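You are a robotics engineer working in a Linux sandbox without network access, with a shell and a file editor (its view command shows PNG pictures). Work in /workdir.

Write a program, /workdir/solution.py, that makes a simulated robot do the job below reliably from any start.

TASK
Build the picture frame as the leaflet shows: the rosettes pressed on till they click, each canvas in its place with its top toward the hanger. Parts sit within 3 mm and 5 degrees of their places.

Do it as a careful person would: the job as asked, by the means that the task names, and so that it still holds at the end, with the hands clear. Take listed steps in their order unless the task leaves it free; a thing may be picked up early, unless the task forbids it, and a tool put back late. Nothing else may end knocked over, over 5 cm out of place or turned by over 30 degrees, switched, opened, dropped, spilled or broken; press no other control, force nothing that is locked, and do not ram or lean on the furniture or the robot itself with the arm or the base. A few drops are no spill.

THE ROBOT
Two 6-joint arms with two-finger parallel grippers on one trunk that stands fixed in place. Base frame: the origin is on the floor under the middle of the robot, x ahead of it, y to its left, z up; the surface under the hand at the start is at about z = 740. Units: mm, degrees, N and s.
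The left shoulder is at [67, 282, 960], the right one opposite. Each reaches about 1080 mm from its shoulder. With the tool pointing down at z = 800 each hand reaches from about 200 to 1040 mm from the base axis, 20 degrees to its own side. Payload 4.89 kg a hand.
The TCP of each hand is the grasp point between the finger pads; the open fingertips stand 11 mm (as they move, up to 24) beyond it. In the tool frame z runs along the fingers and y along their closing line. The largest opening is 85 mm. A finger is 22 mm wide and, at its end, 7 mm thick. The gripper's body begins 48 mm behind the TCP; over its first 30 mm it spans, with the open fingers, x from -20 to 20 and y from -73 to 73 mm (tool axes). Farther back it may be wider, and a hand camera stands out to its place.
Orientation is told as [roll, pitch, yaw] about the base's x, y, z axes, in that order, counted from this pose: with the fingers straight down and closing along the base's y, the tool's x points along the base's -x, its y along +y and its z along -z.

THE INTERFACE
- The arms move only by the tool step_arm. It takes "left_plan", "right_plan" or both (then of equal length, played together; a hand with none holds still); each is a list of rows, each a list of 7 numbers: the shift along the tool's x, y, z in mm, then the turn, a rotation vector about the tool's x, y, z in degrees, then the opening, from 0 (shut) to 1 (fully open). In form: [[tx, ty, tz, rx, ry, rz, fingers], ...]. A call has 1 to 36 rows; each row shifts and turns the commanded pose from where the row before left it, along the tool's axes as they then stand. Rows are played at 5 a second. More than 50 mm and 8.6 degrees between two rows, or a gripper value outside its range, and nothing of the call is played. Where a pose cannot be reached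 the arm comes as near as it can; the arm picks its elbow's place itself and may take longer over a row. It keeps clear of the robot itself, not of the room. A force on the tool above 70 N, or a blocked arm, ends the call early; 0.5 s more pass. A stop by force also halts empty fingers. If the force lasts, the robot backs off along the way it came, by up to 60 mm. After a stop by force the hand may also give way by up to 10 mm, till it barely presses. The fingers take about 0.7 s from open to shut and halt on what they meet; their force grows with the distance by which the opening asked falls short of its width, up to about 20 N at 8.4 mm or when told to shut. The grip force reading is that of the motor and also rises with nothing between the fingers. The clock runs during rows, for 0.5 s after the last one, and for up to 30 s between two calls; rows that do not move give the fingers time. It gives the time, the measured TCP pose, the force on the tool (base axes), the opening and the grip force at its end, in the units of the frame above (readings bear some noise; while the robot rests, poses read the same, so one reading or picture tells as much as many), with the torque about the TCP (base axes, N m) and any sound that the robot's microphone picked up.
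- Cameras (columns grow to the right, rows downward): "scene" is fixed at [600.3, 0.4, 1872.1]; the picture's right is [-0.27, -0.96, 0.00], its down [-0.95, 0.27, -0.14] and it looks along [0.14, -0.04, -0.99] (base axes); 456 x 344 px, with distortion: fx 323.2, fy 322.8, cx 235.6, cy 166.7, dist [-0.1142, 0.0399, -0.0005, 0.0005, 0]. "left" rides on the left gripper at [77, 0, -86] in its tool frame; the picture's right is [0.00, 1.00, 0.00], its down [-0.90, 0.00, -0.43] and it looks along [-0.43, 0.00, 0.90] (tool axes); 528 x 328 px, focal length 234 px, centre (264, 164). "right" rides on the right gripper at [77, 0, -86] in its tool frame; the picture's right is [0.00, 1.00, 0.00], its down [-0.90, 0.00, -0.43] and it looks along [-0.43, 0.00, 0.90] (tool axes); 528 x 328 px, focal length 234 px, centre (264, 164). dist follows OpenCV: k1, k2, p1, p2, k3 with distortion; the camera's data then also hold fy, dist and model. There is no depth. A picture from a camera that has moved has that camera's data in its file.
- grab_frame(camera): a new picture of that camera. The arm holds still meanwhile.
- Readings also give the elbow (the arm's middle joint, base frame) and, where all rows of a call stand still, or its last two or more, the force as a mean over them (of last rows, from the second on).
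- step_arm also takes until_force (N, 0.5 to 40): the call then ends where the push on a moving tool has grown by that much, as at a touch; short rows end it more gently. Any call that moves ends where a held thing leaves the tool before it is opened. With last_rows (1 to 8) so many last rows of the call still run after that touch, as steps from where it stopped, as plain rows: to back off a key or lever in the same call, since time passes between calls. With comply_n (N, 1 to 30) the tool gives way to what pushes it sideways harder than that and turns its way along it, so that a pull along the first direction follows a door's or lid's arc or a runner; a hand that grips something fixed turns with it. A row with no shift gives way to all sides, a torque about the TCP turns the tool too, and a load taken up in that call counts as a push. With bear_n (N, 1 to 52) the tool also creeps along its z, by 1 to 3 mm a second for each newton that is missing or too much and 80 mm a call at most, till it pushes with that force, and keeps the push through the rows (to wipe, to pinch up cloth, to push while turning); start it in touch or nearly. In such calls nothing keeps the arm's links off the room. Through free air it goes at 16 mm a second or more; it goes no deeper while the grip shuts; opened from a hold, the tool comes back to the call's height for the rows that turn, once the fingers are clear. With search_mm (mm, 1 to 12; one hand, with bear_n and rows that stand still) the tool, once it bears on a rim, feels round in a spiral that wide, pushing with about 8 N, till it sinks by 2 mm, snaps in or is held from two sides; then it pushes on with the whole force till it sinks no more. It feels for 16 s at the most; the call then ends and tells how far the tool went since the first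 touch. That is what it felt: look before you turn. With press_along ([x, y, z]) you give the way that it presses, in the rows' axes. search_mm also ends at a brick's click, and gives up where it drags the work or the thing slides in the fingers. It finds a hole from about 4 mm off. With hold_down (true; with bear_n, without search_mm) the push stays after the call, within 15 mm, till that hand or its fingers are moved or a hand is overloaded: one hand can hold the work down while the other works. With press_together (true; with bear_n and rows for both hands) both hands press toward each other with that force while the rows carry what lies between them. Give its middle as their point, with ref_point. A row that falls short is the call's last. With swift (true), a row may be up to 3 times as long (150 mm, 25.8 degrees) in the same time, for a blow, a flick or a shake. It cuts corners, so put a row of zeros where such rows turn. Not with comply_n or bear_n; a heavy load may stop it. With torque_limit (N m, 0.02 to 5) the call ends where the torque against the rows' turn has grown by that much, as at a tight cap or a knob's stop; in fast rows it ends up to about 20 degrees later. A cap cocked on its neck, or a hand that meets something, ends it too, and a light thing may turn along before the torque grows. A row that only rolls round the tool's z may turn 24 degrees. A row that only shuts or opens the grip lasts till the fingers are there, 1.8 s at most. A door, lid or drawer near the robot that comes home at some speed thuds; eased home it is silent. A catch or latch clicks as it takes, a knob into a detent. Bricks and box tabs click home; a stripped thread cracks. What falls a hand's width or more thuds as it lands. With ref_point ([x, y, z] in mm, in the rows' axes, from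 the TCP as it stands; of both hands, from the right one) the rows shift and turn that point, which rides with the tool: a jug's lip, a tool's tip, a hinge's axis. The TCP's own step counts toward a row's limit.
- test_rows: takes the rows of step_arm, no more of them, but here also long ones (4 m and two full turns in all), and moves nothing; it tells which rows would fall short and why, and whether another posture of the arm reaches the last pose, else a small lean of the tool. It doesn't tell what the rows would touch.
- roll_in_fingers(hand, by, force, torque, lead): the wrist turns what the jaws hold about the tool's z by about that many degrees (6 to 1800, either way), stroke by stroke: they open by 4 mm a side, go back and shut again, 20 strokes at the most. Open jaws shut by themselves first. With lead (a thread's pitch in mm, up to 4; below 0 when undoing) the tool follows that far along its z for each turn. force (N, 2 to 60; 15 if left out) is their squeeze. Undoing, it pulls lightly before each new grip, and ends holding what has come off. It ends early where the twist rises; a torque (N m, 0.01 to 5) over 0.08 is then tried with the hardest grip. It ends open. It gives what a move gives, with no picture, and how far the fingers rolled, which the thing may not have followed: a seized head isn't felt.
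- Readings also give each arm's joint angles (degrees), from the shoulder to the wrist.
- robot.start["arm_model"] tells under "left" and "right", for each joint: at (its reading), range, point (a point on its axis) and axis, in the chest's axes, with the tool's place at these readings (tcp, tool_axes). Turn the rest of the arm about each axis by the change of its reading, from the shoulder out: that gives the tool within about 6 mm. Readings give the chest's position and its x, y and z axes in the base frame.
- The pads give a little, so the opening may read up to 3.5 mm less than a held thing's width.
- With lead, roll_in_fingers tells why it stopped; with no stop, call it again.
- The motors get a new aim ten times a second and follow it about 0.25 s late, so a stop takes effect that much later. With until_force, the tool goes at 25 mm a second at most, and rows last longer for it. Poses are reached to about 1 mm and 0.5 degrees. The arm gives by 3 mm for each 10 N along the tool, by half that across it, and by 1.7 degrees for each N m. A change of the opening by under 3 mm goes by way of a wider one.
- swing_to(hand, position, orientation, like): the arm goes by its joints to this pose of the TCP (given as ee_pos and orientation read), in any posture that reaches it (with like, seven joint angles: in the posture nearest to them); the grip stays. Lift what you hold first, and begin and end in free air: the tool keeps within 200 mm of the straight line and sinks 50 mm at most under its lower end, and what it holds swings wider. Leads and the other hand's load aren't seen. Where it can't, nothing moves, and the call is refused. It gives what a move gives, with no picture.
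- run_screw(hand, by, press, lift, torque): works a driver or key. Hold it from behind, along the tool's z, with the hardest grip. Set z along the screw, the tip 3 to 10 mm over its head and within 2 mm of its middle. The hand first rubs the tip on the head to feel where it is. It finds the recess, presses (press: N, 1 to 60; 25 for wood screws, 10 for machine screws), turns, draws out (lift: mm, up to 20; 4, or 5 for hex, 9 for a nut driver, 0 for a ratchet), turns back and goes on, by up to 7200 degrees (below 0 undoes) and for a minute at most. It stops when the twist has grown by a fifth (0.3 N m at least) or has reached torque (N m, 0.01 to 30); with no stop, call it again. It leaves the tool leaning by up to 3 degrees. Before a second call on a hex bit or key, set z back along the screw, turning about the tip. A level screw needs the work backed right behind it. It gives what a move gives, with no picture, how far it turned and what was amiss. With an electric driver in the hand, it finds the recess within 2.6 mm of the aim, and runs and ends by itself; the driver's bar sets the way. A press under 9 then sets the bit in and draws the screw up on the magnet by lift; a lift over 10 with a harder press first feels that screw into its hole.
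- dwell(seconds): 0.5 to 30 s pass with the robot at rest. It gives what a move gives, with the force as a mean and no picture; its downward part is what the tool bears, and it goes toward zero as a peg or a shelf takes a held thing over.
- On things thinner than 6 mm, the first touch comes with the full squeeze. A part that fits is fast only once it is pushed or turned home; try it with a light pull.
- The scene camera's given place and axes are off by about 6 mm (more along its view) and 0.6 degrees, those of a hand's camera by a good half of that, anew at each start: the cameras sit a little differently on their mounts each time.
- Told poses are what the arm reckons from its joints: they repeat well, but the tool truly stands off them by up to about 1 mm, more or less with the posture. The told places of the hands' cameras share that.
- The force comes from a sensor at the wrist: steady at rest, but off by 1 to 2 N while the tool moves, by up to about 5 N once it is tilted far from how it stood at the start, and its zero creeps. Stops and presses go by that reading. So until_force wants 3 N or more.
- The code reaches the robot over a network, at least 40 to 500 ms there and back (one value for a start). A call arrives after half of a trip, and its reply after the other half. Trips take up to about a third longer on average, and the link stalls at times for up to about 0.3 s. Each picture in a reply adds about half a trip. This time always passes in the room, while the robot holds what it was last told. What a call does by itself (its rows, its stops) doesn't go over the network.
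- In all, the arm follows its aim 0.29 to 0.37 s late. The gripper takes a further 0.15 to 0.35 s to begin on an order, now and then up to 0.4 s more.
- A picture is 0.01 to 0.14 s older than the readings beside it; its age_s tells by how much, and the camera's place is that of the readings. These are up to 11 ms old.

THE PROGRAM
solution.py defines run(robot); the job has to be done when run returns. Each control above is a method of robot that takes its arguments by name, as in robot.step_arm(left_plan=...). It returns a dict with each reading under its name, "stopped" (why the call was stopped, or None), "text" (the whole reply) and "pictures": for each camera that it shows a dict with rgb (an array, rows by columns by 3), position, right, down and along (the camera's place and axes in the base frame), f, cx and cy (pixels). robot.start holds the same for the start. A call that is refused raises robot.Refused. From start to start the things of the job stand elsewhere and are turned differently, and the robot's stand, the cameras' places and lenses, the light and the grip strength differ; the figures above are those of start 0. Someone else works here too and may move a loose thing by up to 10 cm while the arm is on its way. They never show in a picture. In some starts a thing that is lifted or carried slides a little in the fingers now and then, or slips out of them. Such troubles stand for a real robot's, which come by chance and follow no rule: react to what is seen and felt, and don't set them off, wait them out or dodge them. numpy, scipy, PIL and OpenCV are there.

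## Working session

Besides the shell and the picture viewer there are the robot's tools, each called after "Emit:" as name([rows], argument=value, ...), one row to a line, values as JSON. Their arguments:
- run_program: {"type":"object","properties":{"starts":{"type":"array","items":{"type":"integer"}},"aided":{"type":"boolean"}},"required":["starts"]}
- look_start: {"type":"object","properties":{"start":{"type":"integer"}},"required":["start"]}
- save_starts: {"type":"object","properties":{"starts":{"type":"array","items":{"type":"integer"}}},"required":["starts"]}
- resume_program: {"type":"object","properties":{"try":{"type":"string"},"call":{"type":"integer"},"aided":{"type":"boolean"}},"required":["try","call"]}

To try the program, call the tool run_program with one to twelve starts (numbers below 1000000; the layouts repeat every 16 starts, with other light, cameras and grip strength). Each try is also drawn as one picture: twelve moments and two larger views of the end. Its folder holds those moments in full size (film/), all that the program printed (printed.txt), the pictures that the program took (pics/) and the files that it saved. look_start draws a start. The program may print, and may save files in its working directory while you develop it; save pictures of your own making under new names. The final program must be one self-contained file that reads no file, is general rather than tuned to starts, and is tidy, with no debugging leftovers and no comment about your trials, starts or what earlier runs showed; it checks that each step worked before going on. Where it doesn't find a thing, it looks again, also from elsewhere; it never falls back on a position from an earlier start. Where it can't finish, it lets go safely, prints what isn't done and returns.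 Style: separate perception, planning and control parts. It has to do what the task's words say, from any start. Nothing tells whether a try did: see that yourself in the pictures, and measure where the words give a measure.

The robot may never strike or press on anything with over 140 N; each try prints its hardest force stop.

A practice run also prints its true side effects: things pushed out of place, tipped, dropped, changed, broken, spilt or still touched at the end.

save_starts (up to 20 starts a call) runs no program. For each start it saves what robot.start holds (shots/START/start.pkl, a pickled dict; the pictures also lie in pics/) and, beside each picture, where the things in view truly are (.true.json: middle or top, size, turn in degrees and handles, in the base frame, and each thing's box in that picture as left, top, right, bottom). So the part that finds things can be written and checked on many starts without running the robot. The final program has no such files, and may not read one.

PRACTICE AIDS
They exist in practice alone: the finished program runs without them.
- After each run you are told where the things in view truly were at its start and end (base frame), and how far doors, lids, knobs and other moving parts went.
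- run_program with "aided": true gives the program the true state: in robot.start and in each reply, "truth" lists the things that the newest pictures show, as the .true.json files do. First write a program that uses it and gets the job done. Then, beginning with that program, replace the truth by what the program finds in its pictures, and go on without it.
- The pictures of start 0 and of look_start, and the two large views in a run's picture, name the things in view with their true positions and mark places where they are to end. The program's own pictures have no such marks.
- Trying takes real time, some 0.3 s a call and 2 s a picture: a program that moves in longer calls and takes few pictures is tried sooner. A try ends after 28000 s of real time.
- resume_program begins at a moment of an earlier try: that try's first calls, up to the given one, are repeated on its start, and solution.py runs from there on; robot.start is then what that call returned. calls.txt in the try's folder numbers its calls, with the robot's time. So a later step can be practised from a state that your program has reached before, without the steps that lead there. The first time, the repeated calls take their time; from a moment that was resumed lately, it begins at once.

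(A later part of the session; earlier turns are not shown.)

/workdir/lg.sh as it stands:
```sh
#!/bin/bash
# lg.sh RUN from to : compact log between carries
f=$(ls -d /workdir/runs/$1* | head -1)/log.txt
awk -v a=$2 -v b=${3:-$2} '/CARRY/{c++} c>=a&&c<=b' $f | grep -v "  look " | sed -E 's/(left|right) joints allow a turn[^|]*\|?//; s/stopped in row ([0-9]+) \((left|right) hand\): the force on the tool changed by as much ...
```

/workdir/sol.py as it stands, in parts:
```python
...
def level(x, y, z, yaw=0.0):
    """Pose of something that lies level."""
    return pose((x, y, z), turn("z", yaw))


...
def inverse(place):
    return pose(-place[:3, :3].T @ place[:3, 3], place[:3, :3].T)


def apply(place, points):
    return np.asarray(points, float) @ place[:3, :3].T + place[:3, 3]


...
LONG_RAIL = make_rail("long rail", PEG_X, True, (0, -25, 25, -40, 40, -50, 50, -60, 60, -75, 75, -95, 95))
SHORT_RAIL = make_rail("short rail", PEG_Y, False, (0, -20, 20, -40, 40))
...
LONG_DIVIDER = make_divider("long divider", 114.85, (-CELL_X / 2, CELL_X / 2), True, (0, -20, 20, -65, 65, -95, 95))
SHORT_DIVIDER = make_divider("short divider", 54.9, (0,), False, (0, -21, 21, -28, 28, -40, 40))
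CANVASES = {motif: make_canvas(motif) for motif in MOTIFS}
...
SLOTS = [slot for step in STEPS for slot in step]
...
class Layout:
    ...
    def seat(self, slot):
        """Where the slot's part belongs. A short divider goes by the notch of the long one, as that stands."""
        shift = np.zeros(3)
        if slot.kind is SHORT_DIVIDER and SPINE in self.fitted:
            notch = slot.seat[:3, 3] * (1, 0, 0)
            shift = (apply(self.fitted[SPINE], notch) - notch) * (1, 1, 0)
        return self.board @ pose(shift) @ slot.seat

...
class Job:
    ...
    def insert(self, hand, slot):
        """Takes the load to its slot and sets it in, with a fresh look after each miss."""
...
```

View /workdir/tmp/a.png

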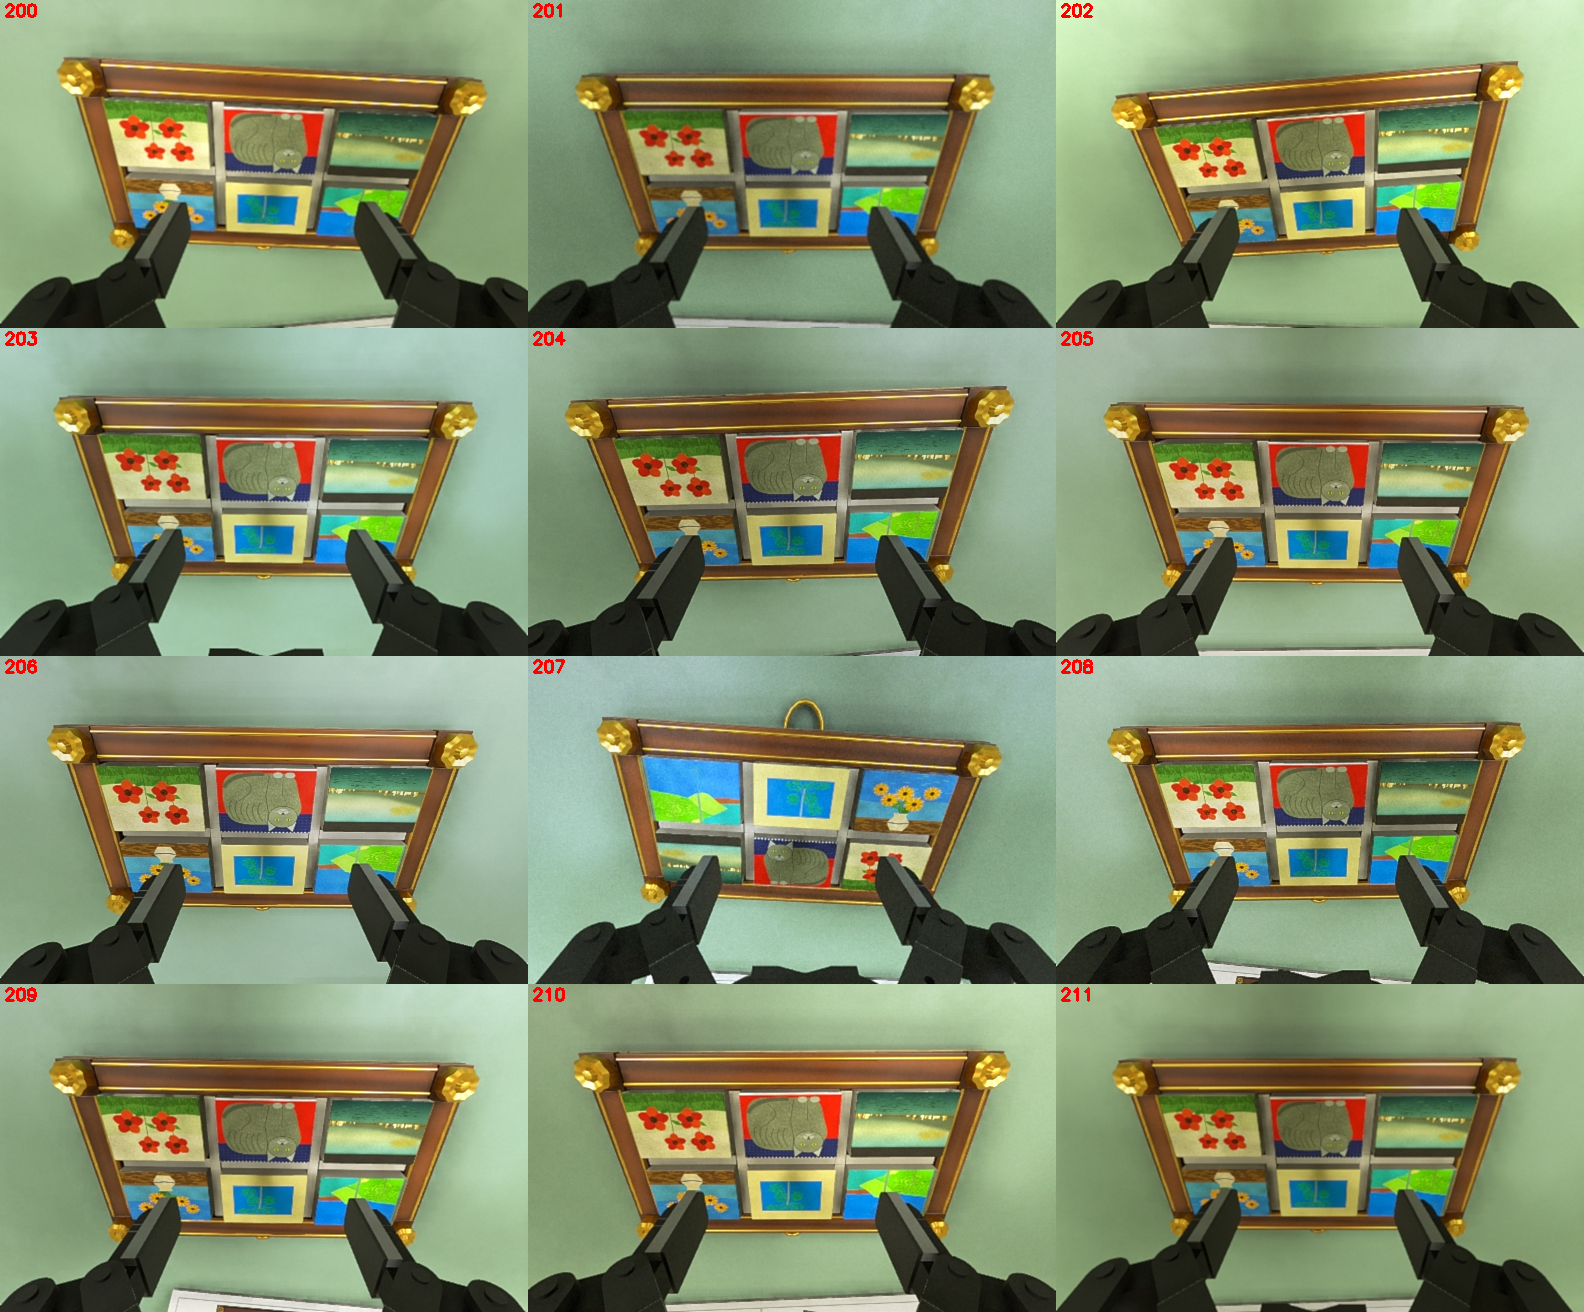

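```bash
cd /workdir && cat > tmp/chk.py <<'P'
"""rows: start | board x y yaw | 2 long rails, 2 short rails, long div, 2 short divs, 6 canvases (x y each) [z extra ignored]"""
import sys,numpy as np
sys.path.insert(0,'/workdir'); from sol import *
np.set_printoptions(precision=1,suppress=True,linewidth=200)
K=[LONG_RAIL]*2+[SHORT_RAIL]*2+[LONG_DIVIDER]+[SHORT_DIVIDER]*2+[CANVASES[m] for m in 'hill palm sunflower harbour cat poppy'.split()]
allo=[]
for line in open(sys.argv[1]):
    v=np.array(line.split(),float); n,(x,y,yaw),P=int(v[0]),v[1:4],v[4:].reshape(-1,2)
    B=level(x,y,0,yaw)@level(0,-11.5,0); loc=apply(inverse(B),np.c_[P,0*P[:,0]])[:,:2]
    seats=np.array([min((s.seat[:2,3] for s in SLOTS if s.kind is k),key=lambda s:np.linalg.norm(s-p)) for k,p in zip(K,loc)])
    def res(a): return (apply(inverse(level(a[0],a[1],0,a[2])),np.c_[loc,0*loc[:,0]])[:,:2]-seats)
    a=least_squares(lambda a:np.r_[res(a)[:4].ravel()/0.45,a[:2]/0.3,a[2]/0.3],np.zeros(3)).x   # takes the rounding out of the board's pose
    o=res(a); allo.append(o); d=np.hypot(*o.T)
    print(n,'worst %.1f'%d.max(),K[d.argmax()].name,'| raw %.1f'%np.hypot(*(loc-seats).T).max(),'| spine',o[4],'short',o[5:7,0],'canvas x',o[7:,0],'y',o[7:,1])
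print('mean',np.mean(allo,0)[4:].T)
P
cat > tmp/r026.txt <<'P'
200 856 -73 -93 912 -77 776 -68 852 55 837 -199 844 -71 841 -111 847 -32 880 6 875 -73 871 -153 819 9 815 -70 810 -151
201 852 56 -90 909 56 773 56 841 184 841 -71 841 57 841 17 841 97 871 137 872 58 871 -22 811 137 811 58 810 -23
202 865 11 -85 921 16 786 5 843 137 863 -117 853 11 857 -29 850 51 878 93 884 14 890 -66 816 88 822 9 829 -72
203 843 58 -91 764 59 900 57 831 -70 834 186 833 58 832 18 834 97 865 138 864 57 861 -21 803 137 802 58 800 -22
204 867 43 -88 923 45 788 41 851 170 859 -85 855 43 854 83 856 4 884 124 886 44 887 -36 823 122 825 42 827 -39
205 867 -19 -91 924 -20 788 -18 855 -146 858 109 856 -17 856 22 855 -58 887 62 886 -18 884 -98 826 63 825 -17 825 -97
206 852 86 -91 773 88 909 85 843 215 839 -41 841 88 842 128 840 48 873 167 872 88 870 8 811 168 811 89 809 8
207 851 -47 87 930 -52 794 -44 870 79 854 -175 863 -48 860 -87 864 -8 827 -126 831 -46 836 34 887 -130 892 -50 897 30
208 906 -50 -90 826 -50 962 -49 895 -177 894 78 894 -49 894 -9 894 -89 923 31 924 -50 924 -128 863 30 864 -49 864 -129
209 855 8 -91 912 7 776 9 842 -119 846 136 843 10 843 -31 844 49 877 89 874 8 871 -72 814 90 812 10 811 -71
210 847 108 -90 768 108 903 109 835 236 836 -19 836 108 837 68 836 147 866 188 866 108 867 28 805 187 806 107 806 27
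211 855 1 -90 912 1 776 1 844 129 844 -127 844 2 844 42 844 -38 874 82 875 2 874 -77 814 82 814 3 813 -78
P
python3 tmp/chk.py tmp/r026.txt; grep -h "CARRY long divider" runs/026*/log.txt | grep -- "-> long" | sed -E 's/ +/ /g' | cut -c1-110; python3 sm.py 026_start206 | cut -c1-170
```

```text
200 worst 1.7 sunflower canvas | raw 1.9 | spine [-1.3 -0.4] short [-1.  -0.5] canvas x [-0.6 -1.1 -0.7  0.  -0.6  0.9] y [ 1.1  0.8  1.5 -0.3  0.4  0.2]
201 worst 2.3 palm canvas | raw 2.6 | spine [-0.8  0.2] short [-0.7 -1. ] canvas x [-1.1 -1.8 -1.5 -1.1 -1.8 -0.5] y [ 0.3  1.3  0.3  0.   0.  -1. ]
202 worst 2.0 cat canvas | raw 2.4 | spine [-0.9 -0.3] short [-0.5 -1.1] canvas x [-0.9 -1.4 -0.8 -0.9 -1.4  0.2] y [ 1.4  1.   0.6 -1.1 -1.5 -1. ]
203 worst 2.3 palm canvas | raw 2.7 | spine [0.1 1. ] short [0.2 0.9] canvas x [-0.7  0.7 -1.   1.2  0.5  0.8] y [ 2.1  2.2  0.2 -0.2 -0.1 -1.1]
204 worst 1.5 hill canvas | raw 1.7 | spine [-0.3 -0.3] short [-0.5 -1.2] canvas x [-0.7 -0.3 -0.  -0.6 -0.3  1.1] y [ 1.4  0.8 -0.7  0.  -0.5 -1.1]
205 worst 2.1 harbour canvas | raw 1.9 | spine [-1.8 -0. ] short [-0.9 -0.6] canvas x [-1.5 -1.2 -0.8 -1.7 -1.4 -1.1] y [ 0.1  0.2 -0.8 -1.2 -1.2 -0.1]
206 worst 2.4 palm canvas | raw 2.8 | spine [-1.5  0.2] short [-1.6 -1.3] canvas x [-1.3 -2.  -1.7 -1.2 -1.9 -0.6] y [ 0.9  1.3  0.7 -1.4 -0.  -0.6]
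207 worst 1.4 palm canvas | raw 1.8 | spine [-0.1 -0.8] short [0.6 0. ] canvas x [-0.4 -0.   0.4 -0.8 -0.3  0.1] y [ 0.5  1.4  1.2  0.1 -0.1 -0.2]
208 worst 1.4 sunflower canvas | raw 1.9 | spine [-0.7 -0.3] short [-0.8 -0.5] canvas x [-0.9  0.4 -1.3 -0.1 -0.8 -0.5] y [-0.9 -0.2 -0.5 -1.2 -0.5 -0.8]
209 worst 2.6 hill canvas | raw 2.8 | spine [-1.8 -0.8] short [-0.6 -0.9] canvas x [-1.6 -0.2  0.1 -1.6 -1.3  0. ] y [ 2.1  0.3 -1.4 -1.3 -2.  -1.7]
210 worst 1.5 sunflower canvas | raw 1.7 | spine [0.3 0.5] short [0.5 1.2] canvas x [0.1 0.4 0.7 0.9 1.2 1.5] y [ 1.   0.6  1.3 -0.3  0.3  0. ]
211 worst 2.0 cat canvas | raw 2.0 | spine [-1.   0.2] short [-1.1 -0.8] canvas x [-1.3 -1.  -1.7 -1.3 -2.  -0.7] y [ 0.3  1.3  0.3  0.   0.  -1. ]
mean [[-0.8 -0.5 -0.5 -0.9 -0.6 -0.7 -0.6 -0.8  0.1]
 [-0.1  0.1  0.1  0.9  0.9  0.2 -0.6 -0.4 -0.7]]
[218] CARRY long divider [ 960.52 -261.65] right x-19 yaw180 lean7 side0 w8 slack 14.0 -> long divider cost 0.
[183] CARRY long divider [ 917.51 -114.5 ] right x-21 yaw180 lean-7 side-0 w8 slack 14.0 -> long divider cost 
[209] CARRY long divider [700.25 39.51] left x-19 yaw180 lean7 side0 w8 slack 14.0 -> long divider cost 0.27 r
[203] CARRY long divider [919.21 261.03] left x-19 yaw180 lean7 side0 w8 slack 14.0 -> long divider cost 0.30 
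[210] CARRY long divider [719.22 59.41] left x-19 yaw180 lean7 side0 w8 slack 14.0 -> long divider cost 0.26 r
[201] CARRY long divider [720.3 -20.3] left x-19 yaw180 lean7 side0 w8 slack 14.0 -> long divider cost 0.26 re
[209] CARRY long divider [700.14 99.87] left x-19 yaw180 lean7 side0 w8 slack 14.0 -> long divider cost 0.26 r
[199] CARRY long divider [1007.35 -27.96] right x-59 yaw180 lean30 side-0 w8 slack 14.0 -> long divider cost 2
[199] CARRY long divider [760.07 -20.13] right x19 yaw0 lean7 side0 w8 slack 14.0 -> long divider cost 0.26 re
[222] CARRY long divider [995.17 -16.18] right x57 yaw0 lean45 side0 w8 slack 14.0 -> long divider cost 3.75 r
[217] CARRY long divider [700.48 100.62] left x-19 yaw180 lean7 side0 w8 slack 14.0 -> long divider cost 0.26 
[206] CARRY long divider [700.51 20.17] left x-19 yaw180 lean7 side0 w8 slack 14.0 -> long divider cost 0.26 r
== 026_start206
 1 long rail     l x-50 y0 l0 w23 m3 sup 0.84/0.90/0.90 h-0.3 h-0.1 V0.78(0.3,-0.0,0.0,-0.0)
 2 long rail     l x-50 y0 l0 w23 m2 sup 0.82/0.85/0.90 h0.2 h0.4 V0.82(0.3,0.0,0.0,0.0)
 3 short rail    r x0 y0 l0 w23 m5 sup 0.93/0.89/0.89 h0.1 h0.2 V0.78(-0.0,-0.1,0.0,-0.2)
 4 short rail    l x-1 y0 l7 w23 m5 sup 0.99/0.94/0.94 h-0.5 h-0.4 V0.94(-0.4,-0.0,-0.0,-0.2)
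 5 rosette       r x0 y0 l0 w22 m1 sup 0.88/0.90/0.94 snap h0.9 V0.80(0.1,-0.2,0.0,0.8)
 6 rosette       r x0 y90 l-7 w22 m2 sup 0.68/0.86/0.95 snap h0.5 V0.87(-0.0,0.1,0.0,-1.6)
 7 rosette       l x1 y0 l-7 w22 m3 sup 0.96/0.92/0.79 snap h-0.3 V0.97(0.7,-0.3,0.0,-0.1)
 8 rosette       r x0 y90 l-22 w22 m2 sup 0.88/0.81/0.71 snap h0.3 V0.84(0.3,0.8,0.0,-0.6)
 9 long divider  l x-19 y179 l7 side-10 w8 * m0 sup 0.71/0.98/0.00 <STANCE long divider 63, 64, 65 700. 100. z0.0 tilt 0 0.96>
10 long divider  l x-19 y180 l7 w8 m1 sup 0.97/1.00/0.82 h0.5 V1.00(0.9,0.1,-0.0,-0.1)
11 short divider l x-21 y180 l0 w8 m4 sup 1.00/0.90/0.72 h2.5 rub h-0.7 h-0.6 V1.00(-0.3,1.0,-0.0,-0.4)
12 short divider l x-23 y176 l22 side-21 w8 * m0 sup 0.81/1.00/0.00 <STANCE short divider 79, 80, 81 701. 59. z0.0 tilt 0 0.91>
13 short divider l x21 y0 l0 w8 m8 sup 1.00/0.95/0.73 h5.8 h5.9 h2.8 rub h-0.2 h-0.1 V1.00(0.7,1.3,0.0,-0.2)
14 harbour canva l x0 y0 l0 w50 m0 sup 0.96/0.91/0.85 dip h0.4 h0.3 V0.65(-0.7,-0.2,0.0,-0.1)
15 palm canvas   l x0 y0 l0 w50 m0 sup 0.87/0.96/0.74 dip h0.1 V0.88(0.4,-0.5,-0.0,0.7)
16 hill canvas   l x0 y0 l0 w50 m0 sup 0.97/0.90/0.81 dip h-0.7 h-0.8 V0.89(2.9,-0.2,0.0,0.2)
17 poppy canvas  l x0 y0 l0 w50 m0 sup 0.92/0.95/0.81 dip h-0.1 h-0.2 V0.90(0.4,-0.5,0.0,0.4)
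18 cat canvas    l x0 y0 l0 w50 m0 sup 0.83/0.89/0.81 dip h0.1 V0.78(0.2,0.6,-0.0,-0.8)
19 sunflower can l x2 y0 l-7 w50 m0 sup 1.00/0.92/0.68 dip h0.2 h0.3 V0.90(0.5,0.0,0.0,-0.1) V0.80(-0.8,0.8,0.0,-0.2) V0.94(-1.3,1.6,-0.0,-0.0) V0.54(-0.7,0.4,0.0,-0.4) V
```

```bash
cd /workdir && W=190 ./lg.sh 026_start206 10 11 | grep -v "try \|miss " | cut -c1-170; for s in 200 201 202 205 209 211; do grep -A60 -- "-> long divider" runs/026_start$s/log.txt | grep "fitted long div" | head -1 | sed -E 's/ +/ /g'; done
```

```text
[209] CARRY long divider [700.14 99.87] left x-19 yaw180 lean7 side0 w8 slack 14.0 -> long divider cost 0.26 real 624s
[210] 2 t 436.7 [700.7,77.6,815.0] [-0.2,7.8,-89.7] F [0.9,1.0,-0.1] M [-0.13,0.12,-0.02] gap 22.1 
[211] lying long divider [66] sup 0.97 moved [ 0.32 -0.17 0. 0. 0. -0. ] at [700.32 100.19 740. ] 90.0
[212] 2 t 438.1 [700.0,79.2,797.2] [0.1,7.3,-90.2] F [1.1,-0.8,0.8] M [0.13,0.15,0.01] gap 22.1 
[213] 6 {uf8} t 440.1 [700.0,78.0,770.5] [0.1,7.3,-90.2] F [1.5,0.3,0.6] M [-0.03,0.2,0.01] gap 22.1 
[214] lying long divider [67] sup 1.00 moved [-0.01 0.15 0. 0. 0. -0.02] at [700.17 100.19 740. ] 89.9
[215] 1 t 442.0 [699.9,78.0,770.5] [0.1,7.3,-90.2] F [1.7,0.6,0.5] M [-0.06,0.23,0.0] gap 8.1 
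[216] 4 t 443.5 [700.0,78.1,812.9] [0.1,7.3,-90.2] F [0.7,0.9,-1.0] M [-0.09,0.07,-0.02] gap 8.1 
[217] 28 t 449.9 [840.0,109.3,812.3] [-0.3,7.1,88.9] F [0.9,-0.2,-0.5] M [0.0,0.12,-0.02] gap 8.1 
[218] held long divider [68] sup 1.00 moved [ 0.19 -0. 1.39 -0.03 -1.02 0.07] at [839.74 86.98 783.1 ] -91.0
[218] board board [68] sup 0.93 moved [ 0.47 1.04 0.26 -0.06 0.02 0.06] at [840.72 86.38 741.16] -91.0
[219] 4 {uf8} t 451.7 [841.3,108.2,795.5] [0.2,6.6,88.9] F [0.9,-0.2,-0.3] M [0.01,0.11,-0.02] gap 8.1 
[220] 17 {uf4.0} t 455.8 [841.5,107.7,778.7] [0.2,7.1,88.8] F [0.7,1.2,2.2] M [-0.35,0.11,-0.04] gap 8.1 TOUCH@17
[220] touch 0.92 0.22 next [-0.3 0. ]
[220] height 0.5
[220] height 0.5
[220] height 0.5
[221] held long divider [69] sup 1.00 moved [-0.03 -0.02 -0.02 0.03 0. -0.05] at [840.97 85.43 749.46] -91.1
[221] height 0.5
[221] corner 2.0
[222] 1 t 457.4 [841.5,107.6,778.4] [0.2,6.6,88.8] F [0.8,-0.1,-0.9] M [-0.01,0.11,-0.04] gap 14.7 
[223] 3 t 458.7 [841.4,107.7,808.4] [0.1,6.6,88.8] F [0.2,-0.3,-0.2] M [0.04,0.03,-0.02] gap 14.7 
[224] board board [70] sup 0.82 moved [-0.09 0.19 0.06 -0.05 -0.04 -0.11] at [840.91 86.47 741.23] -91.1
[224] fitted long divider [70] sup 1.00 moved [ 0.89 0.09 -0. 0. -0. -0.09] at [840.98 85.58 748.78] -91.2
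[224] CARRY short divider [ 698.18 -155.5 ] left x-21 yaw180 lean0 side0 w8 slack 14.0 -> right short divider cost 0.24 real 660s
[225] 25 t 465.6 [701.3,-176.7,813.8] [-0.1,0.1,-84.8] F [0.7,0.5,-0.2] M [-0.07,0.1,-0.01] gap 22.1 
[226] lying short divider [71] sup 1.00 moved [-0.28 -0.38 0. 0. 0. 0.08] at [ 698.58 -155.75 740. ] 95.0
[227] 2 t 467.0 [700.3,-177.2,797.0] [-0.1,0.1,-84.7] F [0.8,0.0,-0.1] M [0.0,0.12,-0.02] gap 22.1 
[228] 6 {uf8} t 468.9 [700.7,-176.5,768.3] [-0.1,0.0,-85.2] F [0.2,0.3,0.2] M [-0.03,0.01,0.0] gap 22.1 
[229] lying short divider [72] sup 1.00 moved [ 0.11 -0.25 0. 0. 0. -0.05] at [ 698.82 -155.62 740. ] 95.0
[230] 1 t 470.8 [700.7,-176.4,768.3] [-0.1,-0.5,-85.2] F [1.1,0.7,-0.2] M [-0.1,0.15,-0.01] gap 8.1 
[231] 4 t 472.3 [700.7,-176.6,811.7] [-0.1,-0.5,-85.2] F [0.0,0.2,-0.7] M [-0.05,-0.01,-0.02] gap 8.1 
[232] 14 t 475.8 [818.6,45.6,811.4] [-0.2,0.1,179.0] F [0.1,-0.4,0.6] M [0.06,-0.02,-0.02] gap 8.1 
[233] held short divider [73] sup 0.90 moved [-0.12 -0.09 0.1 -0.12 0.03 0.13] at [839.61 45.19 783.26] -0.8
[233] board board [73] sup 0.79 moved [ 0.34 -0.09 -0.14 -0. 0.02 0.04] at [840.82 86.13 741.09] -91.0
[233] wall long divider [73] sup 0.99 moved [-0.02 0.01 0. -0. -0. -0.07] at [840.9 85.26 748.64] -91.2
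[234] 4 {uf8} t 477.9 [819.4,46.7,794.0] [-0.2,0.0,178.6] F [0.6,0.2,-0.6] M [-0.04,0.07,0.0] gap 8.1 
[235] 3 t 479.2 [819.3,45.2,794.6] [-0.2,0.0,178.6] F [1.5,0.1,-0.4] M [-0.03,0.21,-0.03] gap 8.1 
[236] 3 t 480.6 [819.3,46.3,794.2] [-0.2,0.0,178.6] F [0.8,0.2,-0.6] M [-0.03,0.13,-0.01] gap 8.1 
[237] 3 t 481.9 [819.2,46.1,794.0] [-0.2,0.0,178.6] F [1.2,0.7,-0.3] M [-0.1,0.18,-0.03] gap 8.1 
[238] 17 {uf4.0} t 485.7 [819.2,46.0,779.4] [-0.2,0.0,178.6] F [1.1,-0.3,-0.1] M [0.04,0.14,-0.02] gap 8.1 TOUCH@16
[238] touch 0.06 0.08 next [-0.3 -0.1]
[238] height 2.5
[239] 7 {'bear_n': 3.5} t 487.8 [819.2,46.4,779.2] [0.0,0.0,178.6] F [0.0,-1.4,3.2] M [-0.03,0.07,-0.01] gap 8.1 
[240] 1 t 488.8 [819.1,47.4,779.1] [-0.2,0.0,178.6] F [0.4,0.0,-0.7] M [-0.02,0.04,0.0] gap 8.1 
[241] 4 {uf4.0} t 490.4 [819.0,47.4,776.2] [-0.2,-0.1,178.6] F [0.2,0.1,3.3] M [0.01,0.2,-0.01] gap 8.1 
[241] height -0.7
[241] height -0.7
[242] held short divider [74] sup 1.00 moved [-0.21 0.04 0.09 -0.04 0.02 -0.1 ] at [839.68 46.87 748.06] -1.4
[242] height -0.6
[242] corner -0.5
[243] 1 t 491.9 [819.3,47.8,776.0] [-0.2,0.0,178.6] F [0.6,2.0,3.2] M [-0.04,0.11,-0.02] gap 14.7 
[244] 3 t 493.3 [819.1,47.2,803.8] [-0.2,-0.1,178.6] F [0.6,0.2,-0.1] M [-0.02,0.09,-0.01] gap 14.7 
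[245] board board [75] sup 0.72 moved [-0.54 0.14 -0.04 0.02 -0.08 0.05] at [840.97 86.67 741.05] -91.0
[245] fitted short divider [75] sup 1.00 moved [-0.26 0.97 -0. -0. -0. -0.42] at [840. 46.95 748.67] -1.4
[237] fitted long divider [76] sup 1.00 moved [-1.4 0.31 0. 0. 0. 0.13] at [845.17 -71.06 747.77] -93.0
[200] fitted long divider [64] sup 0.97 moved [ 0.63 0.16 0. 0. 0. -0.03] at [841.18 54.93 747.71] -89.9
[229] fitted long divider [70] sup 0.90 moved [-0.12 -0.48 -0. -0. -0. 0.03] at [852.71 10.13 748.54] -85.0
[217] fitted long divider [70] sup 0.98 moved [-0.65 0.14 0. 0. -0. -0.04] at [858.01 -17.87 748.31] -90.6
[239] fitted long divider [78] sup 1.00 moved [ 0.07 0.29 -0. -0. -0. -0.03] at [844.35 8.89 748.68] -90.6
[222] fitted long divider [73] sup 0.75 moved [ 0.13 0.34 -0. 0. -0. 0.11] at [845.24 0.19 748.34] -90.0
```

```bash
cd /workdir && cat build.sh && ls && ls src && ./build.sh && wc -l solution.py && cmp solution.py sol.py && python3 tmp/unused.py; python3 -c "import ast;ast.parse(open('solution.py').read())"; grep -n -i -E "debug|truth|open\(|np\.save|imwrite|pickle|trial|start [0-9]" solution.py | head
```

```text
#!/bin/bash
# build.sh [dev tail ...]
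cd /workdir
python3 - "$@" <<'P'
import sys,glob
s=''.join(open(f).read() for f in sorted(glob.glob('src/[a-g]_*.py'))).replace('#MOTIFS#',open('src/motifs.txt').read())
open('sol.py','w').write(s.rstrip()+'\n')
open('solution.py','w').write(s.rstrip()+'\n'+''.join('\n\n'+open(f).read() for f in sys.argv[1:]))
P
bak
build.sh
dv.py
ev.sh
ex1.py
lg.sh
pics
runs
shots
show.py
sm.py
sol.py
solution.py
src
start0
tmp
xlib.py
a_geometry.py
b_kit.py
c_perception.py
d_planning.py
dev.py
e_control.py
exp.py
exp2.py
f_job.py
inject.py
motifs.txt
2613 solution.py
never read: ['_', '__init__', '__iter__']
undefined: []
```

```bash
cd /workdir && cp -r src bak/src_027 && cp solution.py bak/solution_027.py && md5sum solution.py
```

```text
02326cf74b8e059f3c064f1c56a36efb  solution.py
```

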